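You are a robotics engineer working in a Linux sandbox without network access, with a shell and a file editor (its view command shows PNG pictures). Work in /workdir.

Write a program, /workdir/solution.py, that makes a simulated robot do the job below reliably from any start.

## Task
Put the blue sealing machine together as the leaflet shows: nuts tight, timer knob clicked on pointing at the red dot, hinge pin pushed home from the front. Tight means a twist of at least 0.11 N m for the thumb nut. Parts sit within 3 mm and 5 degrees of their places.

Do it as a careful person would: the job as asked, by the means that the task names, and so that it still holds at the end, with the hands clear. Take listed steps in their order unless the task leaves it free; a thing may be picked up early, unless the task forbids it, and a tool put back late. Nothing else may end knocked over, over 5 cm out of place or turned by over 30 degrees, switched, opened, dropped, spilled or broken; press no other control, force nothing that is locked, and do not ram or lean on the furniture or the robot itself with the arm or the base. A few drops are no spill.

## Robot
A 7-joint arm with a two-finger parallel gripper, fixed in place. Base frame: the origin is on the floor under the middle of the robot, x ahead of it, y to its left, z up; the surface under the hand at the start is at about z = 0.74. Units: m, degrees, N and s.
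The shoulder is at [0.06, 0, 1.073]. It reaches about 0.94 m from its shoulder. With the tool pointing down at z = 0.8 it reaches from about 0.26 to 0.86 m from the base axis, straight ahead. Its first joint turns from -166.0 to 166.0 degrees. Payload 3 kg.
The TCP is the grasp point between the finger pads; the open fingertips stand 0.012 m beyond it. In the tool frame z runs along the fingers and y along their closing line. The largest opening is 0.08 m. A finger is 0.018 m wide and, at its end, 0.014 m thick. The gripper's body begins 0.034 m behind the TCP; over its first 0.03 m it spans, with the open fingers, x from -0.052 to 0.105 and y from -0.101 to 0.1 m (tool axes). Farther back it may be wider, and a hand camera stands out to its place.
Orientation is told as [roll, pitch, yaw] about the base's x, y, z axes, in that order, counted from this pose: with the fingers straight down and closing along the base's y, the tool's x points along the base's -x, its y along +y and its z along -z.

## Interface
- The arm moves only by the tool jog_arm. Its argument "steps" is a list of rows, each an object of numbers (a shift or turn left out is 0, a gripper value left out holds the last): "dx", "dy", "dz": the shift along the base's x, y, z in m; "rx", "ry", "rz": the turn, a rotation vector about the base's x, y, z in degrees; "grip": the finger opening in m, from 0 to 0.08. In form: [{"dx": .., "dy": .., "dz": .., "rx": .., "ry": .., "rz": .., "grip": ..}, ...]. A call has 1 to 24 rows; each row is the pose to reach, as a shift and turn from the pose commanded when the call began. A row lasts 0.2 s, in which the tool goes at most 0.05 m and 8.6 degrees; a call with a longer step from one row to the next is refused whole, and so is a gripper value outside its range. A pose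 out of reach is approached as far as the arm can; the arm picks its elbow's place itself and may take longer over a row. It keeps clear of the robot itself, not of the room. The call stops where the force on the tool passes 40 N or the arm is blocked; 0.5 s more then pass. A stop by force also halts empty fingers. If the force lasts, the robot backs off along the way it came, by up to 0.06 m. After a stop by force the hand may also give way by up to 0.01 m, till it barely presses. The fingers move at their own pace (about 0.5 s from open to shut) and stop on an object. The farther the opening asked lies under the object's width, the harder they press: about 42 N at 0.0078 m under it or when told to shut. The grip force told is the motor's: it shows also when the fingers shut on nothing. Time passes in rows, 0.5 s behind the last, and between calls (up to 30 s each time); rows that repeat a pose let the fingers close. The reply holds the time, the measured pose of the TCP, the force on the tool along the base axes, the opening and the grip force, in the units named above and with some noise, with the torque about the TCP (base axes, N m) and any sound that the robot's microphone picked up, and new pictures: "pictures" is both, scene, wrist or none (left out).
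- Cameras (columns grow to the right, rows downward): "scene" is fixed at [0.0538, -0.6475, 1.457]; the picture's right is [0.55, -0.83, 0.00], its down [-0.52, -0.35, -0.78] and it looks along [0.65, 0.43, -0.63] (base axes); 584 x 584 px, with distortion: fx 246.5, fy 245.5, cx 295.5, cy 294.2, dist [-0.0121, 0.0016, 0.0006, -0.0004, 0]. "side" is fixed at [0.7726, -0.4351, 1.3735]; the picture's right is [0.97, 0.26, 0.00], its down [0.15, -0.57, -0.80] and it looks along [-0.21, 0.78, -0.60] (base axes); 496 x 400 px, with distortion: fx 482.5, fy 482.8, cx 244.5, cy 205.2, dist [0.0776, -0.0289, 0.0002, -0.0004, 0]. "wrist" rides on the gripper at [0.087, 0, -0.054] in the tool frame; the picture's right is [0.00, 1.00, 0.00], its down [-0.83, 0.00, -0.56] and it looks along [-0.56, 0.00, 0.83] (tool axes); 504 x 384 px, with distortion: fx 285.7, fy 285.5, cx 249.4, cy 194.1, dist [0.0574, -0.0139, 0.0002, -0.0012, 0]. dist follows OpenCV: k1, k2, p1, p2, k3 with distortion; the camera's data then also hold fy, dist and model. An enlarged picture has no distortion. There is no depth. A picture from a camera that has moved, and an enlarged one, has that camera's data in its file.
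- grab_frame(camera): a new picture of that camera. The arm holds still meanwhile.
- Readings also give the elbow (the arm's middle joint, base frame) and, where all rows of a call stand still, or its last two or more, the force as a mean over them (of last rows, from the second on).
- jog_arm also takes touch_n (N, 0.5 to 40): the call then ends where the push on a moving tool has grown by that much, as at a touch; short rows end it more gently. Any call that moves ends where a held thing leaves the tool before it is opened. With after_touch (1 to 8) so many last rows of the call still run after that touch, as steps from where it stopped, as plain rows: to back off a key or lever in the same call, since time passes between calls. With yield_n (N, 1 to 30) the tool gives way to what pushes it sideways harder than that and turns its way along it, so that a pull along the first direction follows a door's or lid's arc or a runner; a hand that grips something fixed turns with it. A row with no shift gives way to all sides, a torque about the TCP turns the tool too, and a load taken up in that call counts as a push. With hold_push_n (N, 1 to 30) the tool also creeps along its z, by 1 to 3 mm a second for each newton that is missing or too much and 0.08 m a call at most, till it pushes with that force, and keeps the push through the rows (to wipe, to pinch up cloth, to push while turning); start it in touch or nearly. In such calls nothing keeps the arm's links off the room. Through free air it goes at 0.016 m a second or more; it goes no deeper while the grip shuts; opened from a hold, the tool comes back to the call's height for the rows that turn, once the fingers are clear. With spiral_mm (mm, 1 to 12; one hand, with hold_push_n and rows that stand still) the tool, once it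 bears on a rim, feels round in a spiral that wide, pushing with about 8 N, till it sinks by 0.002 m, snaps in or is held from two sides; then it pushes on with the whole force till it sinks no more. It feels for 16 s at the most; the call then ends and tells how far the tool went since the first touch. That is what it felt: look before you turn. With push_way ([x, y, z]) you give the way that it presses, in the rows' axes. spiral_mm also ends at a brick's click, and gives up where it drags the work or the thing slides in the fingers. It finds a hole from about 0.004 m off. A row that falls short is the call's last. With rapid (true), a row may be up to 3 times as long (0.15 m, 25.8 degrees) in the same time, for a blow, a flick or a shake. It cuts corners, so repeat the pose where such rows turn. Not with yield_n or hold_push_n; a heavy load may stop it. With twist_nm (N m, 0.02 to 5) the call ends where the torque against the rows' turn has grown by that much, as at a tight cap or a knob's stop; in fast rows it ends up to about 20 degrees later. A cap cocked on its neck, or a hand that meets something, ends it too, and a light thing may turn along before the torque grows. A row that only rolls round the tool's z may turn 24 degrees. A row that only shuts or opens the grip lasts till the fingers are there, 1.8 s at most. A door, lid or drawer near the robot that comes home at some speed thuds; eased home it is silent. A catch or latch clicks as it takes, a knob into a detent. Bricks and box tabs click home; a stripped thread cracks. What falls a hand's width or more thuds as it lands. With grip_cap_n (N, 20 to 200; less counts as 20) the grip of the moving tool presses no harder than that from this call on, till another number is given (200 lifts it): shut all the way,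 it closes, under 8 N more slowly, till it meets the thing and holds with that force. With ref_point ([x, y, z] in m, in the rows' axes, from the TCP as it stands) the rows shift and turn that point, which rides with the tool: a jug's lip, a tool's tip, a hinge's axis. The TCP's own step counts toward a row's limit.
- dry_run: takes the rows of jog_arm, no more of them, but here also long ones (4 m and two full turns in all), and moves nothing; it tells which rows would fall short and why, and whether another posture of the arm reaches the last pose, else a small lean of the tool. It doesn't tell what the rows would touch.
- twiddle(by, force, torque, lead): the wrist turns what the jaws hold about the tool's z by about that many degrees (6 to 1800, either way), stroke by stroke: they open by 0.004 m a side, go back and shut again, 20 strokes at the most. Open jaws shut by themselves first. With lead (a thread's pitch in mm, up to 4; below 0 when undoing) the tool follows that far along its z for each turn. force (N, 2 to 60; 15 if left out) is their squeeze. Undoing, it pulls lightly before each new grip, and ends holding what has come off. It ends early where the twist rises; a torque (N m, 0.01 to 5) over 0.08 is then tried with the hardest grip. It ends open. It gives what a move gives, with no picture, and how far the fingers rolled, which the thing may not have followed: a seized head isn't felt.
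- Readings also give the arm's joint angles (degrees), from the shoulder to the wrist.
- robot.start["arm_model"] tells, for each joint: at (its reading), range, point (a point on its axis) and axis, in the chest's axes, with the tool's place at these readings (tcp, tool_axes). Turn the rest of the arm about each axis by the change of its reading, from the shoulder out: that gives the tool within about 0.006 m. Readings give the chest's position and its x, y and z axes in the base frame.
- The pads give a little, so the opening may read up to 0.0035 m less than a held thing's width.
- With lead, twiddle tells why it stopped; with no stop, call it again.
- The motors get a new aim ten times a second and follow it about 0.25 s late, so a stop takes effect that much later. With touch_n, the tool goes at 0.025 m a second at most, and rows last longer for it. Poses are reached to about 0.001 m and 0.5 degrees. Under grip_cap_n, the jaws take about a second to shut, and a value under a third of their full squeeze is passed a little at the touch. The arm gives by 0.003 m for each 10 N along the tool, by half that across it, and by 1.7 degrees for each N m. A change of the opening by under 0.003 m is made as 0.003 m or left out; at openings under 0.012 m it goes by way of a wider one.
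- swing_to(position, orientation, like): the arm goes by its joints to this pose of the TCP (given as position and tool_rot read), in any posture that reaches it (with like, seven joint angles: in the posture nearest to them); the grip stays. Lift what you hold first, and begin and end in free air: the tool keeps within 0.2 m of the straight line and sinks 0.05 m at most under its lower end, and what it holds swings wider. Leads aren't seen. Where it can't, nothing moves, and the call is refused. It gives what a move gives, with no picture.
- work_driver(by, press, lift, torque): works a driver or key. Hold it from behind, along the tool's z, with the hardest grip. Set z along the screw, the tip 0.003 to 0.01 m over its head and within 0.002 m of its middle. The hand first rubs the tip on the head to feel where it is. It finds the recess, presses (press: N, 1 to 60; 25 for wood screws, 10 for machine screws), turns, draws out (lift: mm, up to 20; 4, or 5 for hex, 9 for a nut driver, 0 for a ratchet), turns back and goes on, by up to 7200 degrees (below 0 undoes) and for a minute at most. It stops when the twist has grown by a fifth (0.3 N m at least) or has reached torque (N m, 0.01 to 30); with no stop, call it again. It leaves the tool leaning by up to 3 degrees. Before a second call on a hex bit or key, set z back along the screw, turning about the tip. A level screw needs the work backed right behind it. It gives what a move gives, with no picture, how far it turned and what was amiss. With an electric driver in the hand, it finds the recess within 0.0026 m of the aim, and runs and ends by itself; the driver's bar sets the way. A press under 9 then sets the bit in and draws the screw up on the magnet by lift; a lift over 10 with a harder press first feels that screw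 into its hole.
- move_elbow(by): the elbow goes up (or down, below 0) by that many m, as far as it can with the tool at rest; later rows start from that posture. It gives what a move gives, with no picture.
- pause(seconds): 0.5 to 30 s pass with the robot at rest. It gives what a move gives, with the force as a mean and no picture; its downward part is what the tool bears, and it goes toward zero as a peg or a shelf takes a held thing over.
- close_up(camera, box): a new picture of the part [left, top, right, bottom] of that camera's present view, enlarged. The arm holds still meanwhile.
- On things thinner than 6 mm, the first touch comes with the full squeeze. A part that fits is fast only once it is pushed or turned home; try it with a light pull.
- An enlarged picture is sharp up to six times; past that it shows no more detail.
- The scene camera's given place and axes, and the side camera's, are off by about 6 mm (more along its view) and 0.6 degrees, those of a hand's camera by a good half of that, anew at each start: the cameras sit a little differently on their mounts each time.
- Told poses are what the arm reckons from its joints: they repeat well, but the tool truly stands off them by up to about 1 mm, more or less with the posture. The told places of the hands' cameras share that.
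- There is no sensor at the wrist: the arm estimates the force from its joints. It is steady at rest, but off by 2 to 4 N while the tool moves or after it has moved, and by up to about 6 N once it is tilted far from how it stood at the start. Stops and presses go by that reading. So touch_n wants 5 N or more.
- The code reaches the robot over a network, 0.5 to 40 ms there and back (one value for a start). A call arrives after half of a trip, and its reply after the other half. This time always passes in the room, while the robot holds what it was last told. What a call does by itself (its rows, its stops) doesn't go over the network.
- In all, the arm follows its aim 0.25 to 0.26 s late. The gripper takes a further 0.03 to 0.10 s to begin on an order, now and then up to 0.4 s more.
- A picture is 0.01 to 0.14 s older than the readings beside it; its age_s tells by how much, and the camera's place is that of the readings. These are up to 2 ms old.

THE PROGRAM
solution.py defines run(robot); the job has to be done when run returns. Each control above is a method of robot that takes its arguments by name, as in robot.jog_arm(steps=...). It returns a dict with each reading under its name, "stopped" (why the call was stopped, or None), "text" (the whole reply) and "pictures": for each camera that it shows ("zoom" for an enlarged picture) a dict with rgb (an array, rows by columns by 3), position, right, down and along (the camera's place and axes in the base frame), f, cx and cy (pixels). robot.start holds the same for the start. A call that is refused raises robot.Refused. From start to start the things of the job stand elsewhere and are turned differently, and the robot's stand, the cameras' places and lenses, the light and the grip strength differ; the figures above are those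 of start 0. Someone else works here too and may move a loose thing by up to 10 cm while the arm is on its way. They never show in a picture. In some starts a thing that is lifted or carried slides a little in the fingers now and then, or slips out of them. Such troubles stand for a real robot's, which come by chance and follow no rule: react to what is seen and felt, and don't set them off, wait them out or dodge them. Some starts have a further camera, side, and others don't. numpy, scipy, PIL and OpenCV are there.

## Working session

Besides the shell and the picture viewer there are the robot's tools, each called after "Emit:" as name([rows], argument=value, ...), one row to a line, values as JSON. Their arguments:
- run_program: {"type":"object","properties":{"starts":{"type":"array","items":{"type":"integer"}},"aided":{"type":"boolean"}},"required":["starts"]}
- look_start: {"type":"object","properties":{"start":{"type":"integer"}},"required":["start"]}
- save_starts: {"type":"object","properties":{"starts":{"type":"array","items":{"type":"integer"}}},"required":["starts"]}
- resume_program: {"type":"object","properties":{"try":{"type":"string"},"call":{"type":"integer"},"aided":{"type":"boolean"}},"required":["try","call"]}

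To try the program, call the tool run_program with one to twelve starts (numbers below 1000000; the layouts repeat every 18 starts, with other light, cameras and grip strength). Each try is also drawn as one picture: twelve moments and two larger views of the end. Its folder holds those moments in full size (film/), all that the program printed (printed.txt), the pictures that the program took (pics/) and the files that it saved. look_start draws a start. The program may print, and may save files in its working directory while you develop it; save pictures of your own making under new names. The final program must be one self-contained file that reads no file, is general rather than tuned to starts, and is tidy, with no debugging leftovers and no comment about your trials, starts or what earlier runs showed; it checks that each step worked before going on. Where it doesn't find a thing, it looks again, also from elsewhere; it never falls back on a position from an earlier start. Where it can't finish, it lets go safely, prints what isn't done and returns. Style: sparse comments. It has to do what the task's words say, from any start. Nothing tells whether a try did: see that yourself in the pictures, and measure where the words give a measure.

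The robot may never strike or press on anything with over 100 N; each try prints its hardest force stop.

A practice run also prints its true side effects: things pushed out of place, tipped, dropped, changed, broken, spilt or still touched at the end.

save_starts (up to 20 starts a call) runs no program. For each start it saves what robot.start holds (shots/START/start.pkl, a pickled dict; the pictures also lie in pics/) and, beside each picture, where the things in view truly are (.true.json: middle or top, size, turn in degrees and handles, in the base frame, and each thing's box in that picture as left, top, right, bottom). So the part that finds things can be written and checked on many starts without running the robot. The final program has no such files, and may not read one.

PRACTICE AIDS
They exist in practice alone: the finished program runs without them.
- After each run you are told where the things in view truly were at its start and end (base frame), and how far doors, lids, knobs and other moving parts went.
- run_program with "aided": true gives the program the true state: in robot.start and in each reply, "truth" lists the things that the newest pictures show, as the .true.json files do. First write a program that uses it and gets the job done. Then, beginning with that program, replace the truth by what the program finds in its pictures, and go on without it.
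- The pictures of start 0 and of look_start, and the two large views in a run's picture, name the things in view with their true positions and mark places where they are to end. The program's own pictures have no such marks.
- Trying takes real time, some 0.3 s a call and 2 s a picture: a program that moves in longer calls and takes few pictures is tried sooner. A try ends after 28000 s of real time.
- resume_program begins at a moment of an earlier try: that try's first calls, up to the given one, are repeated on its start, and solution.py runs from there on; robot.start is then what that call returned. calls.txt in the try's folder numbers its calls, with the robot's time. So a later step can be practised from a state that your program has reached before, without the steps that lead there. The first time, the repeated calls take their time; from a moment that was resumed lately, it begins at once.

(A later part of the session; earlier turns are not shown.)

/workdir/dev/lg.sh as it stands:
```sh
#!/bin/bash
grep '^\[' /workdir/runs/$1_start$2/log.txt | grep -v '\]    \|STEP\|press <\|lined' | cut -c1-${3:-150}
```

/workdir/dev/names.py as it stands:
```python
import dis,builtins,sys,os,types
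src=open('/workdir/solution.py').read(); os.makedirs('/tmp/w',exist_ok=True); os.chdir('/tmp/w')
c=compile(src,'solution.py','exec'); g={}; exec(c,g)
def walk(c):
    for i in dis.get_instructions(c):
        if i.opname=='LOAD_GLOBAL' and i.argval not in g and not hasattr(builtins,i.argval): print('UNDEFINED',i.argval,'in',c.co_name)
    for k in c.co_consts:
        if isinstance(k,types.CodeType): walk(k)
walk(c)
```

Emit:
run_program(starts=[101,110,102,106,109,111,112,113])

```text
start 101: the program ran to its end; ended at 636 s after 282 calls; force stops 0; side effects: none; picture: runs/062_start101/film.png
truly, at the start (base frame, m): sealer base middle [0.798, -0.021, 0.788], turned -91.0 degrees; insulating bar middle [0.782, 0.363, 0.754], turned -7.0 degrees; heating wire middle [0.771, 0.273, 0.753], turned -7.0 degrees; wire cover middle [0.777, 0.317, 0.756], turned -7.0 degrees; clamp plate middle [0.787, 0.406, 0.753], turned -7.0 degrees; clamp plate middle [0.766, 0.232, 0.753], turned -7.0 degrees; pressing arm middle [0.624, -0.034, 0.755], turned -93.0 degrees; hinge pin middle [0.504, -0.139, 0.767], turned -83.0 degrees; thumb nut middle [0.678, -0.176, 0.747], turned 74.0 degrees; thumb nut middle [0.66, -0.274, 0.747], turned 88.0 degrees; thumb nut middle [0.835, -0.201, 0.747], turned 78.0 degrees; thumb nut middle [0.711, -0.304, 0.747], turned 125.0 degrees; timer knob middle [0.73, -0.246, 0.748], turned 150.0 degrees; pin block middle [0.504, -0.14, 0.761], turned -83.0 degrees
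truly, at the end (base frame, m): sealer base middle [0.798, -0.021, 0.788], turned -91.0 degrees; insulating bar middle [0.782, 0.363, 0.754], turned -7.0 degrees; heating wire middle [0.771, 0.273, 0.753], turned -7.0 degrees; wire cover middle [0.777, 0.317, 0.756], turned -7.0 degrees; clamp plate middle [0.787, 0.406, 0.753], turned -7.0 degrees; clamp plate middle [0.766, 0.232, 0.753], turned -7.0 degrees; pressing arm middle [0.797, -0.033, 0.82], turned -91.0 degrees; hinge pin middle [0.504, -0.139, 0.767], turned -83.0 degrees; thumb nut middle [0.678, -0.176, 0.747], turned 74.0 degrees; thumb nut middle [0.66, -0.274, 0.747], turned 88.0 degrees; thumb nut middle [0.835, -0.201, 0.747], turned 78.0 degrees; thumb nut middle [0.711, -0.304, 0.747], turned 125.0 degrees; timer knob middle [0.73, -0.246, 0.748], turned 150.0 degrees; sealer leaflet middle [0.972, -0.003, 0.873], turned -90.0 degrees; pin block middle [0.504, -0.14, 0.761], turned -83.0 degrees; long divider middle [0.73, -0.416, 0.759], turned -90.0 degrees

start 110: the program ran to its end; ended at 403 s after 180 calls; force stops 0; side effects: none; picture: runs/062_start110/film.png
truly, at the start (base frame, m): sealer base middle [0.446, 0.659, 0.788], turned -48.0 degrees; insulating bar middle [0.132, 0.749, 0.754], turned 48.0 degrees; heating wire middle [0.2, 0.688, 0.753], turned 48.0 degrees; wire cover middle [0.167, 0.718, 0.756], turned 48.0 degrees; clamp plate middle [0.101, 0.778, 0.753], turned 48.0 degrees; clamp plate middle [0.23, 0.661, 0.753], turned 48.0 degrees; pressing arm middle [0.295, 0.504, 0.755], turned -165.0 degrees; hinge pin middle [0.508, 0.438, 0.767], turned -66.0 degrees; thumb nut middle [0.425, 0.448, 0.747], turned 140.0 degrees; thumb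 nut middle [0.571, 0.372, 0.747], turned 155.0 degrees; thumb nut middle [0.667, 0.583, 0.747], turned 104.0 degrees; thumb nut middle [0.621, 0.597, 0.747], turned -119.0 degrees; timer knob middle [0.67, 0.511, 0.748], turned 34.0 degrees; parts rest middle [0.166, 0.719, 0.746], turned -42.0 degrees; pin block middle [0.508, 0.438, 0.761], turned -66.0 degrees
truly, at the end (base frame, m): sealer base middle [0.446, 0.659, 0.788], turned -48.0 degrees; insulating bar middle [0.132, 0.749, 0.754], turned 48.0 degrees; heating wire middle [0.2, 0.688, 0.753], turned 48.0 degrees; wire cover middle [0.167, 0.718, 0.756], turned 48.0 degrees; clamp plate middle [0.101, 0.778, 0.753], turned 48.0 degrees; clamp plate middle [0.23, 0.661, 0.753], turned 48.0 degrees; pressing arm middle [0.454, 0.65, 0.82], turned -48.0 degrees; hinge pin middle [0.508, 0.438, 0.767], turned -66.0 degrees; thumb nut middle [0.425, 0.448, 0.747], turned 140.0 degrees; thumb nut middle [0.571, 0.372, 0.747], turned 155.0 degrees; thumb nut middle [0.667, 0.583, 0.747], turned 104.0 degrees; thumb nut middle [0.621, 0.597, 0.747], turned -119.0 degrees; timer knob middle [0.67, 0.511, 0.748], turned 34.0 degrees; pin block middle [0.508, 0.438, 0.761], turned -66.0 degrees; sealer leaflet middle [0.545, 0.875, 0.873], turned -53.0 degrees; parts rest middle [0.166, 0.719, 0.746], turned -42.0 degrees

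start 102: the program ran to its end; ended at 377 s after 155 calls; force stops 0; side effects: none; picture: runs/062_start102/film.png
truly, at the start (base frame, m): sealer base middle [0.735, 0.113, 0.788], turned -93.0 degrees; insulating bar middle [0.732, 0.486, 0.754], turned -22.0 degrees; heating wire middle [0.697, 0.402, 0.753], turned -22.0 degrees; wire cover middle [0.714, 0.443, 0.756], turned -22.0 degrees; clamp plate middle [0.748, 0.525, 0.753], turned -22.0 degrees; clamp plate middle [0.682, 0.364, 0.753], turned -22.0 degrees; pressing arm middle [0.497, 0.192, 0.755], turned -150.0 degrees; hinge pin middle [0.515, -0.019, 0.767], turned -112.0 degrees; thumb nut middle [0.586, -0.005, 0.747], turned 93.0 degrees; thumb nut middle [0.508, -0.095, 0.747], turned 78.0 degrees; thumb nut middle [0.629, -0.099, 0.747], turned 93.0 degrees; thumb nut middle [0.815, -0.065, 0.747], turned 79.0 degrees; timer knob middle [0.737, -0.1, 0.748], turned 9.0 degrees; pin block middle [0.515, -0.019, 0.761], turned -112.0 degrees; tartlet insert middle [0.525, -0.266, 0.751], turned -91.0 degrees; short divider middle [0.6, -0.266, 0.759], turned -90.0 degrees
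truly, at the end (base frame, m): sealer base middle [0.735, 0.113, 0.788], turned -93.0 degrees; insulating bar middle [0.732, 0.486, 0.754], turned -22.0 degrees; heating wire middle [0.697, 0.402, 0.753], turned -22.0 degrees; wire cover middle [0.714, 0.443, 0.756], turned -22.0 degrees; clamp plate middle [0.748, 0.525, 0.753], turned -22.0 degrees; clamp plate middle [0.682, 0.364, 0.753], turned -22.0 degrees; pressing arm middle [0.735, 0.101, 0.82], turned -93.0 degrees; hinge pin middle [0.515, -0.019, 0.767], turned -112.0 degrees; thumb nut middle [0.586, -0.005, 0.747], turned 93.0 degrees; thumb nut middle [0.508, -0.095, 0.747], turned 78.0 degrees; thumb nut middle [0.629, -0.099, 0.747], turned 93.0 degrees; thumb nut middle [0.815, -0.065, 0.747], turned 79.0 degrees; timer knob middle [0.737, -0.1, 0.748], turned 9.0 degrees; pin block middle [0.515, -0.019, 0.761], turned -112.0 degrees; sealer leaflet middle [0.924, 0.173, 0.873], turned -91.0 degrees; long divider middle [0.68, -0.266, 0.759], turned -90.0 degrees

start 106: the program ran to its end; ended at 119 s after 46 calls; force stops 0; side effects: none; picture: runs/062_start106/film.png
truly, at the start (base frame, m): sealer base middle [0.744, 0.343, 0.788], turned 92.0 degrees; insulating bar middle [0.566, 0.663, 0.754], turned 2.0 degrees; heating wire middle [0.569, 0.572, 0.753], turned 2.0 degrees; wire cover middle [0.567, 0.617, 0.756], turned 2.0 degrees; clamp plate middle [0.565, 0.706, 0.753], turned 2.0 degrees; clamp plate middle [0.57, 0.532, 0.753], turned 2.0 degrees; pressing arm middle [0.519, 0.348, 0.755], turned -145.0 degrees; hinge pin middle [0.517, 0.188, 0.767], turned -114.0 degrees; thumb nut middle [0.649, 0.206, 0.747], turned 94.0 degrees; thumb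 nut middle [0.616, 0.108, 0.747], turned 84.0 degrees; thumb nut middle [0.627, 0.159, 0.747], turned 88.0 degrees; thumb nut middle [0.574, 0.115, 0.747], turned 43.0 degrees; timer knob middle [0.716, 0.086, 0.748], turned -82.0 degrees; pin block middle [0.517, 0.187, 0.761], turned -114.0 degrees
truly, at the end (base frame, m): sealer base middle [0.744, 0.343, 0.788], turned 92.0 degrees; insulating bar middle [0.566, 0.663, 0.754], turned 2.0 degrees; heating wire middle [0.569, 0.572, 0.753], turned 2.0 degrees; wire cover middle [0.567, 0.617, 0.756], turned 2.0 degrees; clamp plate middle [0.565, 0.706, 0.753], turned 2.0 degrees; clamp plate middle [0.57, 0.532, 0.753], turned 2.0 degrees; pressing arm middle [0.474, 0.478, 0.755], turned 179.0 degrees; hinge pin middle [0.517, 0.188, 0.767], turned -114.0 degrees; thumb nut middle [0.649, 0.206, 0.747], turned 94.0 degrees; thumb nut middle [0.616, 0.108, 0.747], turned 84.0 degrees; thumb nut middle [0.627, 0.159, 0.747], turned 88.0 degrees; thumb nut middle [0.574, 0.115, 0.747], turned 43.0 degrees; timer knob middle [0.716, 0.086, 0.748], turned -82.0 degrees; parts rest middle [0.567, 0.618, 0.746], turned -88.0 degrees; pin block middle [0.517, 0.187, 0.761], turned -114.0 degrees
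2198, in run
    try: _run(_Robot(robot))
         ~~~~^^^^^^^^^^^^^^^
  File "solution.py", line 2136, in run
    j.travel(T); j.arm.grip(80); j.lose(j.held, T[:3,3]); note('TEST DROP',T)
    ~~~~~~~~^^^
  File "solution.py", line 1111, in travel
    arm.move(up, *way or [T], speed=170, grip=grip, dwell=1)
    ~~~~~~~~^^^^^^^^^^^^^^^^^^^^^^^^^^^^^^^^^^^^^^^^^^^^^^^^
  File "solution.py", line 938, in move
    raise (Bump if re.search("limit|blocked", stopped) else Trouble)(stopped)
<run_path>.Trouble: stopped in row 15: the held thing left the tool; the commanded pose is now the measured one

start 109: the program ran to its end; ended at 136 s after 66 calls; force stops 0; side effects: none; picture: runs/062_start109/film.png
truly, at the start (base frame, m): sealer base middle [0.793, 0.1, 0.788], turned -88.0 degrees; insulating bar middle [0.721, 0.46, 0.754], turned -7.0 degrees; heating wire middle [0.71, 0.369, 0.753], turned -7.0 degrees; wire cover middle [0.715, 0.414, 0.756], turned -7.0 degrees; clamp plate middle [0.726, 0.502, 0.753], turned -7.0 degrees; clamp plate middle [0.705, 0.328, 0.753], turned -7.0 degrees; pressing arm middle [0.57, 0.099, 0.755], turned -131.0 degrees; hinge pin middle [0.582, -0.143, 0.767], turned -75.0 degrees; thumb nut middle [0.598, -0.064, 0.747], turned -91.0 degrees; thumb nut middle [0.646, -0.158, 0.747], turned 78.0 degrees; thumb nut middle [0.654, -0.099, 0.747], turned 115.0 degrees; thumb nut middle [0.709, -0.069, 0.747], turned 89.0 degrees; timer knob middle [0.784, -0.103, 0.748], turned -63.0 degrees; tartlet insert middle [0.575, -0.316, 0.751], turned -91.0 degrees; pin block middle [0.582, -0.143, 0.761], turned -75.0 degrees; short divider middle [0.65, -0.316, 0.759], turned -90.0 degrees
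truly, at the end (base frame, m): sealer base middle [0.793, 0.1, 0.788], turned -88.0 degrees; insulating bar middle [0.721, 0.46, 0.754], turned -7.0 degrees; heating wire middle [0.71, 0.369, 0.753], turned -7.0 degrees; wire cover middle [0.715, 0.414, 0.756], turned -7.0 degrees; clamp plate middle [0.726, 0.502, 0.753], turned -7.0 degrees; clamp plate middle [0.705, 0.328, 0.753], turned -7.0 degrees; pressing arm middle [0.794, 0.088, 0.82], turned -88.0 degrees; hinge pin middle [0.582, -0.143, 0.767], turned -75.0 degrees; thumb nut middle [0.598, -0.064, 0.747], turned -91.0 degrees; thumb nut middle [0.646, -0.158, 0.747], turned 78.0 degrees; thumb nut middle [0.654, -0.099, 0.747], turned 115.0 degrees; thumb nut middle [0.709, -0.069, 0.747], turned 89.0 degrees; timer knob middle [0.784, -0.103, 0.748], turned -63.0 degrees; sealer leaflet middle [0.967, 0.06, 0.873], turned -86.0 degrees; pin block middle [0.582, -0.143, 0.761], turned -75.0 degrees; parts rest middle [0.715, 0.415, 0.746], turned -97.0 degrees

start 111: the program ran to its end; ended at 171 s after 87 calls; force stops 0; side effects: none; picture: runs/062_start111/film.png
truly, at the start (base frame, m): sealer base middle [0.491, 0.127, 0.788], turned 84.0 degrees; insulating bar middle [0.652, 0.52, 0.754], turned -14.0 degrees; heating wire middle [0.629, 0.431, 0.753], turned -14.0 degrees; wire cover middle [0.64, 0.475, 0.756], turned -14.0 degrees; clamp plate middle [0.663, 0.561, 0.753], turned -14.0 degrees; clamp plate middle [0.619, 0.392, 0.753], turned -14.0 degrees; pressing arm middle [0.753, 0.168, 0.755], turned -111.0 degrees; hinge pin middle [0.615, 0.004, 0.767], turned -72.0 degrees; thumb nut middle [0.654, 0.08, 0.747], turned 65.0 degrees; thumb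 nut middle [0.687, -0.069, 0.747], turned 78.0 degrees; thumb nut middle [0.737, -0.012, 0.747], turned 21.0 degrees; thumb nut middle [0.855, -0.072, 0.747], turned 123.0 degrees; timer knob middle [0.891, -0.029, 0.748], turned -171.0 degrees; tartlet insert middle [0.575, -0.216, 0.751], turned -91.0 degrees; pin block middle [0.616, 0.004, 0.761], turned -72.0 degrees; short divider middle [0.65, -0.216, 0.759], turned -90.0 degrees
truly, at the end (base frame, m): sealer base middle [0.491, 0.127, 0.788], turned 84.0 degrees; insulating bar middle [0.652, 0.52, 0.754], turned -14.0 degrees; heating wire middle [0.629, 0.431, 0.753], turned -14.0 degrees; wire cover middle [0.64, 0.475, 0.756], turned -14.0 degrees; clamp plate middle [0.663, 0.561, 0.753], turned -14.0 degrees; clamp plate middle [0.619, 0.392, 0.753], turned -14.0 degrees; pressing arm middle [0.492, 0.139, 0.82], turned 84.0 degrees; hinge pin middle [0.615, 0.004, 0.767], turned -72.0 degrees; thumb nut middle [0.654, 0.08, 0.747], turned 65.0 degrees; thumb nut middle [0.687, -0.069, 0.747], turned 78.0 degrees; thumb nut middle [0.737, -0.012, 0.747], turned 21.0 degrees; thumb nut middle [0.855, -0.072, 0.747], turned 123.0 degrees; timer knob middle [0.891, -0.029, 0.748], turned -171.0 degrees; pin block middle [0.616, 0.004, 0.761], turned -72.0 degrees; tartlet insert middle [0.575, -0.216, 0.751], turned -91.0 degrees; short divider middle [0.65, -0.216, 0.759], turned -90.0 degrees

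start 112: the program ran to its end; ended at 171 s after 81 calls; force stops 0; side effects: none; picture: runs/062_start112/film.png
truly, at the start (base frame, m): sealer base middle [0.709, 0.1, 0.788], turned -91.0 degrees; insulating bar middle [0.667, 0.455, 0.754], turned 16.0 degrees; heating wire middle [0.691, 0.368, 0.753], turned 16.0 degrees; wire cover middle [0.679, 0.411, 0.756], turned 16.0 degrees; clamp plate middle [0.655, 0.497, 0.753], turned 16.0 degrees; clamp plate middle [0.702, 0.328, 0.753], turned 16.0 degrees; pressing arm middle [0.513, 0.088, 0.755], turned -131.0 degrees; hinge pin middle [0.593, -0.178, 0.767], turned -69.0 degrees; thumb nut middle [0.628, -0.109, 0.747], turned 96.0 degrees; thumb nut middle [0.575, -0.119, 0.747], turned 93.0 degrees; thumb nut middle [0.866, -0.073, 0.747], turned 100.0 degrees; thumb nut middle [0.756, -0.139, 0.747], turned 92.0 degrees; timer knob middle [0.908, -0.072, 0.748], turned -72.0 degrees; pin block middle [0.594, -0.179, 0.761], turned -69.0 degrees; tartlet insert middle [0.575, -0.316, 0.751], turned -91.0 degrees; short divider middle [0.65, -0.316, 0.759], turned -90.0 degrees
truly, at the end (base frame, m): sealer base middle [0.709, 0.1, 0.788], turned -91.0 degrees; insulating bar middle [0.667, 0.455, 0.754], turned 16.0 degrees; heating wire middle [0.691, 0.368, 0.753], turned 16.0 degrees; wire cover middle [0.679, 0.411, 0.756], turned 16.0 degrees; clamp plate middle [0.655, 0.497, 0.753], turned 16.0 degrees; clamp plate middle [0.702, 0.328, 0.753], turned 16.0 degrees; pressing arm middle [0.709, 0.088, 0.82], turned -90.0 degrees; hinge pin middle [0.593, -0.178, 0.767], turned -69.0 degrees; thumb nut middle [0.628, -0.109, 0.747], turned 96.0 degrees; thumb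 nut middle [0.575, -0.119, 0.747], turned 93.0 degrees; thumb nut middle [0.866, -0.073, 0.747], turned 100.0 degrees; thumb nut middle [0.756, -0.139, 0.747], turned 92.0 degrees; timer knob middle [0.908, -0.072, 0.748], turned -72.0 degrees; pin block middle [0.594, -0.179, 0.761], turned -69.0 degrees; sealer leaflet middle [0.926, 0.219, 0.873], turned -85.0 degrees; parts rest middle [0.679, 0.412, 0.746], turned -74.0 degrees

start 113: the program ran to its end; ended at 232 s after 103 calls; force stops 0; side effects: none; picture: runs/062_start113/film.png
truly, at the start (base frame, m): sealer base middle [0.744, 0.34, 0.788], turned -90.0 degrees; insulating bar middle [0.561, 0.641, 0.754], turned -10.0 degrees; heating wire middle [0.545, 0.552, 0.753], turned -10.0 degrees; wire cover middle [0.553, 0.596, 0.756], turned -10.0 degrees; clamp plate middle [0.568, 0.684, 0.753], turned -10.0 degrees; clamp plate middle [0.538, 0.511, 0.753], turned -10.0 degrees; pressing arm middle [0.523, 0.291, 0.755], turned 143.0 degrees; hinge pin middle [0.53, 0.13, 0.767], turned -102.0 degrees; thumb nut middle [0.61, 0.141, 0.747], turned 164.0 degrees; thumb nut middle [0.591, 0.06, 0.747], turned 100.0 degrees; thumb nut middle [0.804, 0.147, 0.747], turned 110.0 degrees; thumb nut middle [0.653, 0.07, 0.747], turned 84.0 degrees; timer knob middle [0.727, 0.139, 0.748], turned -65.0 degrees; parts rest middle [0.553, 0.597, 0.746], turned -100.0 degrees
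truly, at the end (base frame, m): sealer base middle [0.744, 0.34, 0.788], turned -90.0 degrees; insulating bar middle [0.561, 0.641, 0.754], turned -10.0 degrees; heating wire middle [0.56, 0.554, 0.753], turned -18.0 degrees; wire cover middle [0.553, 0.596, 0.756], turned -10.0 degrees; clamp plate middle [0.568, 0.684, 0.753], turned -10.0 degrees; clamp plate middle [0.555, 0.513, 0.753], turned -15.0 degrees; pressing arm middle [0.744, 0.328, 0.82], turned -90.0 degrees; hinge pin middle [0.53, 0.13, 0.767], turned -102.0 degrees; thumb nut middle [0.61, 0.141, 0.747], turned 164.0 degrees; thumb nut middle [0.591, 0.06, 0.747], turned 100.0 degrees; thumb nut middle [0.804, 0.147, 0.747], turned 110.0 degrees; thumb nut middle [0.653, 0.07, 0.747], turned 84.0 degrees; timer knob middle [0.727, 0.139, 0.748], turned -65.0 degrees; sealer leaflet middle [0.916, 0.395, 0.873], turned -86.0 degrees; pin block middle [0.53, 0.129, 0.761], turned -102.0 degrees; long divider middle [0.68, -0.066, 0.759], turned -90.0 degrees
```

```bash
cd /workdir && for s in 101 110 102 113; do echo == $s; dev/lg.sh 062 $s 150 | grep -E "TEST|TROUBLE|roll over|study|loosen|shove|set down" | cut -c1-150; done
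```

```text
== 101
[32 t71] TEST DROP <525.0 125.0 865.5|r-62.0 p0.0 y60.0>
[39 t99] study pressing arm <662.3 232.0 749.5|r-0.2 p-0.5 y-122.4> [0.32, 0.0, 0.05, 0.7, 0.16, 0.0, 0.06, 0.65, 0.24, 0.11]
[50 t120] TROUBLE the pressing arm doesn't show as it should
[57 t145] study pressing arm <594.6 227.5 749.9|r1.1 p-0.5 y-123.9> [0.37, 0.0, 0.0, 0.67, 0.36, 0.0, 0.05, 0.67, 0.24, 0.28]
[71 t169] roll over <525.0 125.0 740.5|r0.0 p0.0 y15.0> 14.20 <136.9 -0.5 -24.5|r-0.3 p-0.2 y179.8>
[76 t182] loosen None [-0.5 -1.4 -3.1] 23.40
[84 t207] study pressing arm <399.2 72.3 751.9|r0.4 p0.3 y15.3> [0.06, 0.0, 0.0, 0.46, 0.12, 0.0, 0.0, 0.46, 0.07, 0.14]
[98 t232] roll over <525.0 100.0 740.5|r0.0 p0.0 y57.1> 14.20 <-136.5 -0.1 -23.9|r0.1 p-0.0 y0.1>
[102 t241] loosen None [-2.1 -0.9 -0.1] 23.40
[109 t266] study pressing arm <469.9 -28.1 752.1|r-0.9 p0.3 y58.3> [0.17, 0.04, 0.0, 0.68, 0.15, 0.0, 0.02, 0.67, 0.07, 0.12]
[123 t289] roll over <550.0 100.0 740.5|r0.0 p0.0 y11.5> 14.20 <-137.2 0.2 -24.7|r-0.2 p-0.1 y-0.1>
[125 t295] TROUBLE stopped in row 7: the held thing left the tool; the commanded pose is now the measured one
[132 t320] study pressing arm <421.3 42.7 751.6|r0.7 p0.1 y11.4> [0.13, 0.0, 0.02, 0.51, 0.2, 0.0, 0.0, 0.48, 0.13, 0.12]
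[146 t345] roll over <550.0 75.0 740.5|r0.0 p0.0 y8.7> 14.20 <-137.1 0.0 -24.4|r0.1 p-0.0 y-0.0>
[150 t353] loosen None [-1.2 -2.4 -2. ] 23.40
[157 t377] study pressing arm <418.9 32.1 751.8|r0.6 p0.2 y9.3> [0.09, 0.0, 0.0, 0.43, 0.17, 0.0, 0.0, 0.38, 0.12, 0.24]
[163 t408] study pressing arm <418.2 31.8 752.0|r0.8 p0.2 y9.3> [0.08, 0.0, 0.0, 0.49, 0.15, 0.0, 0.0, 0.49, 0.1, 0.09]
[177 t434] TROUBLE the fingers didn't close on the pressing arm
[192 t455] roll over <550.0 50.0 740.5|r0.0 p0.0 y5.8> 14.20 <-136.9 -0.2 -24.3|r0.1 p0.0 y0.1>
[196 t463] loosen None [-0.2 -2.4 -1.4] 23.40
[203 t486] study pressing arm <417.8 15.3 751.4|r0.9 p0.2 y5.9> [0.1, 0.0, 0.0, 0.59, 0.12, 0.0, 0.01, 0.59, 0.1, 0.12]
[217 t511] roll over <550.0 25.0 740.5|r0.0 p0.0 y2.9> 14.20 <-136.3 -0.3 -23.7|r-0.1 p-0.1 y0.1>
[221 t519] loosen None [-0.2 -2.9 -3.5] 27.40
[228 t542] study pressing arm <412.0 22.4 754.8|r-0.9 p-0.1 y4.6> [0.32, 0.52, 0.0, 0.0, 0.25, 0.49, 0.0, 0.0, 0.27, 0.37]
[242 t566] roll over <550.0 25.0 740.5|r0.0 p0.0 y2.9> 15.90 <-137.2 0.3 -16.3|r-0.0 p0.1 y-0.1>
[246 t574] loosen None [-0.4 -2.3 -2. ] 36.70
[253 t597] study pressing arm <414.0 26.9 760.2|r0.4 p0.0 y2.7> [0.67, 0.0, 0.08, 0.0, 0.66, 0.0, 0.05, 0.0, 0.53, 0.51]
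== 110
[33 t75] TEST DROP <400.0 325.0 866.2|r62.0 p0.0 y133.7>
[40 t102] study pressing arm <237.3 385.7 749.7|r0.2 p-0.4 y-38.8> [0.27, 0.0, 0.0, 0.7, 0.31, 0.02, 0.0, 0.62, 0.2, 0.23]
[54 t128] roll over <325.0 400.0 741.2|r0.0 p0.0 y146.5> -14.20 <136.7 -0.4 -24.7|r0.2 p-0.1 y179.8>
[56 t136] TROUBLE stopped in row 9: the held thing left the tool; the commanded pose is now the measured one
[63 t162] study pressing arm <442.3 328.3 751.6|r-0.8 p-0.2 y161.5> [0.3, 0.0, 0.04, 0.62, 0.28, 0.0, 0.0, 0.67, 0.19, 0.2]
[77 t188] roll over <325.0 400.0 741.2|r0.0 p0.0 y146.5> -14.20 <-136.9 0.3 -24.1|r0.0 p-0.1 y-0.1>
[81 t197] loosen None [-1.2 -0.2  0.4] 23.50
[88 t221] study pressing arm <426.7 307.6 749.4|r-0.8 p-0.4 y146.6> [0.3, 0.0, 0.0, 0.68, 0.14, 0.0, 0.0, 0.61, 0.13, 0.1]
[102 t245] roll over <300.0 375.0 741.2|r0.0 p0.0 y147.4> -14.20 <-136.6 0.3 -24.1|r-0.1 p-0.2 y-0.1>
[106 t254] loosen None [-0.5  0.3 -0.7] 27.40
[113 t280] study pressing arm <414.5 300.6 755.0|r0.3 p0.2 y145.9> [0.39, 0.0, 0.63, 0.03, 0.4, 0.0, 0.57, 0.0, 0.42, 0.37]
[127 t305] roll over <300.0 375.0 741.2|r0.0 p0.0 y102.4> -15.90 <-137.2 0.1 -17.3|r0.2 p-0.2 y-0.0>
[131 t314] loosen None [ 1.4  0.3 -0.4] 37.00
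[138 t340] study pressing arm <340.6 242.6 760.3|r0.8 p-0.0 y103.2> [0.89, 0.14, 0.0, 0.01, 0.9, 0.13, 0.05, 0.0, 0.47, 0.49]
[146 t358] set down <354.4 301.1 767.3|r-0.0 p-0.1 y140.9> <429.5 239.8 761.2|r0.0 p0.0 y140.8>
== 102
[34 t118] study pressing arm <616.1 261.2 760.0|r0.3 p-0.2 y-149.8> [0.7, 0.13, 0.08, 0.0, 0.7, 0.36, 0.19, 0.0, 0.49, 0.55]
[44 t140] TEST DROP <425.0 375.0 865.9|r-62.0 p0.0 y45.8>
[51 t163] study pressing arm <577.5 435.7 750.4|r-0.4 p-0.3 y-136.7> [0.32, 0.0, 0.03, 0.78, 0.33, 0.0, 0.0, 0.77, 0.41, 0.26]
[65 t188] roll over <475.0 350.0 740.9|r0.0 p0.0 y-94.9> -14.20 <137.5 0.3 -23.3|r-0.2 p0.2 y-179.9>
[69 t198] loosen None [-0.6 -0.2  0.6] 27.20
[76 t222] study pressing arm <506.4 482.6 750.5|r0.7 p-0.5 y-95.5> [0.4, 0.0, 0.02, 0.76, 0.31, 0.0, 0.0, 0.74, 0.32, 0.29]
[90 t247] roll over <500.0 350.0 740.9|r0.0 p0.0 y-96.5> -14.20 <137.1 -0.1 -23.8|r-0.1 p0.1 y180.0>
[94 t256] loosen None [-2.3 -0.4 -0.7] 26.80
[101 t280] study pressing arm <513.8 485.6 754.7|r1.9 p-0.4 y-97.5> [0.57, 0.33, 0.71, 0.0, 0.52, 0.0, 0.73, 0.0, 0.49, 0.22]
[115 t307] roll over <500.0 350.0 740.9|r0.0 p0.0 y-96.5> -15.90 <137.6 -0.1 -17.0|r-0.0 p-0.1 y180.0>
[119 t316] loosen None [ 0.2 -0.1  0.7] 36.80
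[126 t343] study pressing arm <505.2 487.5 759.6|r-0.9 p-0.2 y-95.5> [0.78, 0.0, 0.3, 0.0, 0.77, 0.18, 0.12, 0.0, 0.56, 0.44]
== 113
[32 t84] study timer knob <728.2 139.9 741.2|r0.3 p0.3 y-64.6> [0.56, 0.28, 0.18, 0.58, 0.28, 0.14, 0.26]
[43 t107] TEST DROP <450.0 450.0 866.0|r-62.0 p0.0 y139.1>
[50 t136] study pressing arm <430.8 611.2 754.2|r1.7 p-0.4 y-82.3> [0.33, 0.0, 0.63, 0.01, 0.37, 0.0, 0.6, 0.0, 0.41, 0.15]
[64 t162] roll over <425.0 475.0 741.0|r0.0 p0.0 y-37.5> -15.90 <136.6 0.0 -17.3|r-0.1 p-0.1 y-180.0>
[68 t171] loosen None [0.5 1.4 0.5] 36.70
[75 t197] study pressing arm <310.4 548.9 759.7|r-0.0 p-0.1 y-37.1> [0.77, 0.23, 0.34, 0.0, 0.78, 0.24, 0.36, 0.0, 0.52, 0.63]
```

```bash
cd /workdir && python dev/final.py && wc -l solution.py && grep -nE "note\(|checkpoint|# dev|open\(|log" solution.py | head; cp solution.py dev/final_063.py; rm -rf /tmp/src_063; cp -r src /tmp/src_063
```

```text
2095 lines; longest 120
2095 solution.py
484:        self.tone = np.log(cv2.GaussianBlur(self.rgb.astype(np.float32), (0, 0), 0.7) + 20)
611:    level = np.log(cv2.GaussianBlur(np.asarray(rgb, np.float32), (0, 0), 0.6) + 4)
630:    around = cv2.morphologyEx(light, cv2.MORPH_CLOSE, np.ones((blot, blot)))
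1022:        rough = cv2.morphologyEx(light, cv2.MORPH_GRADIENT, np.ones((3, 3))) > 0.3
```

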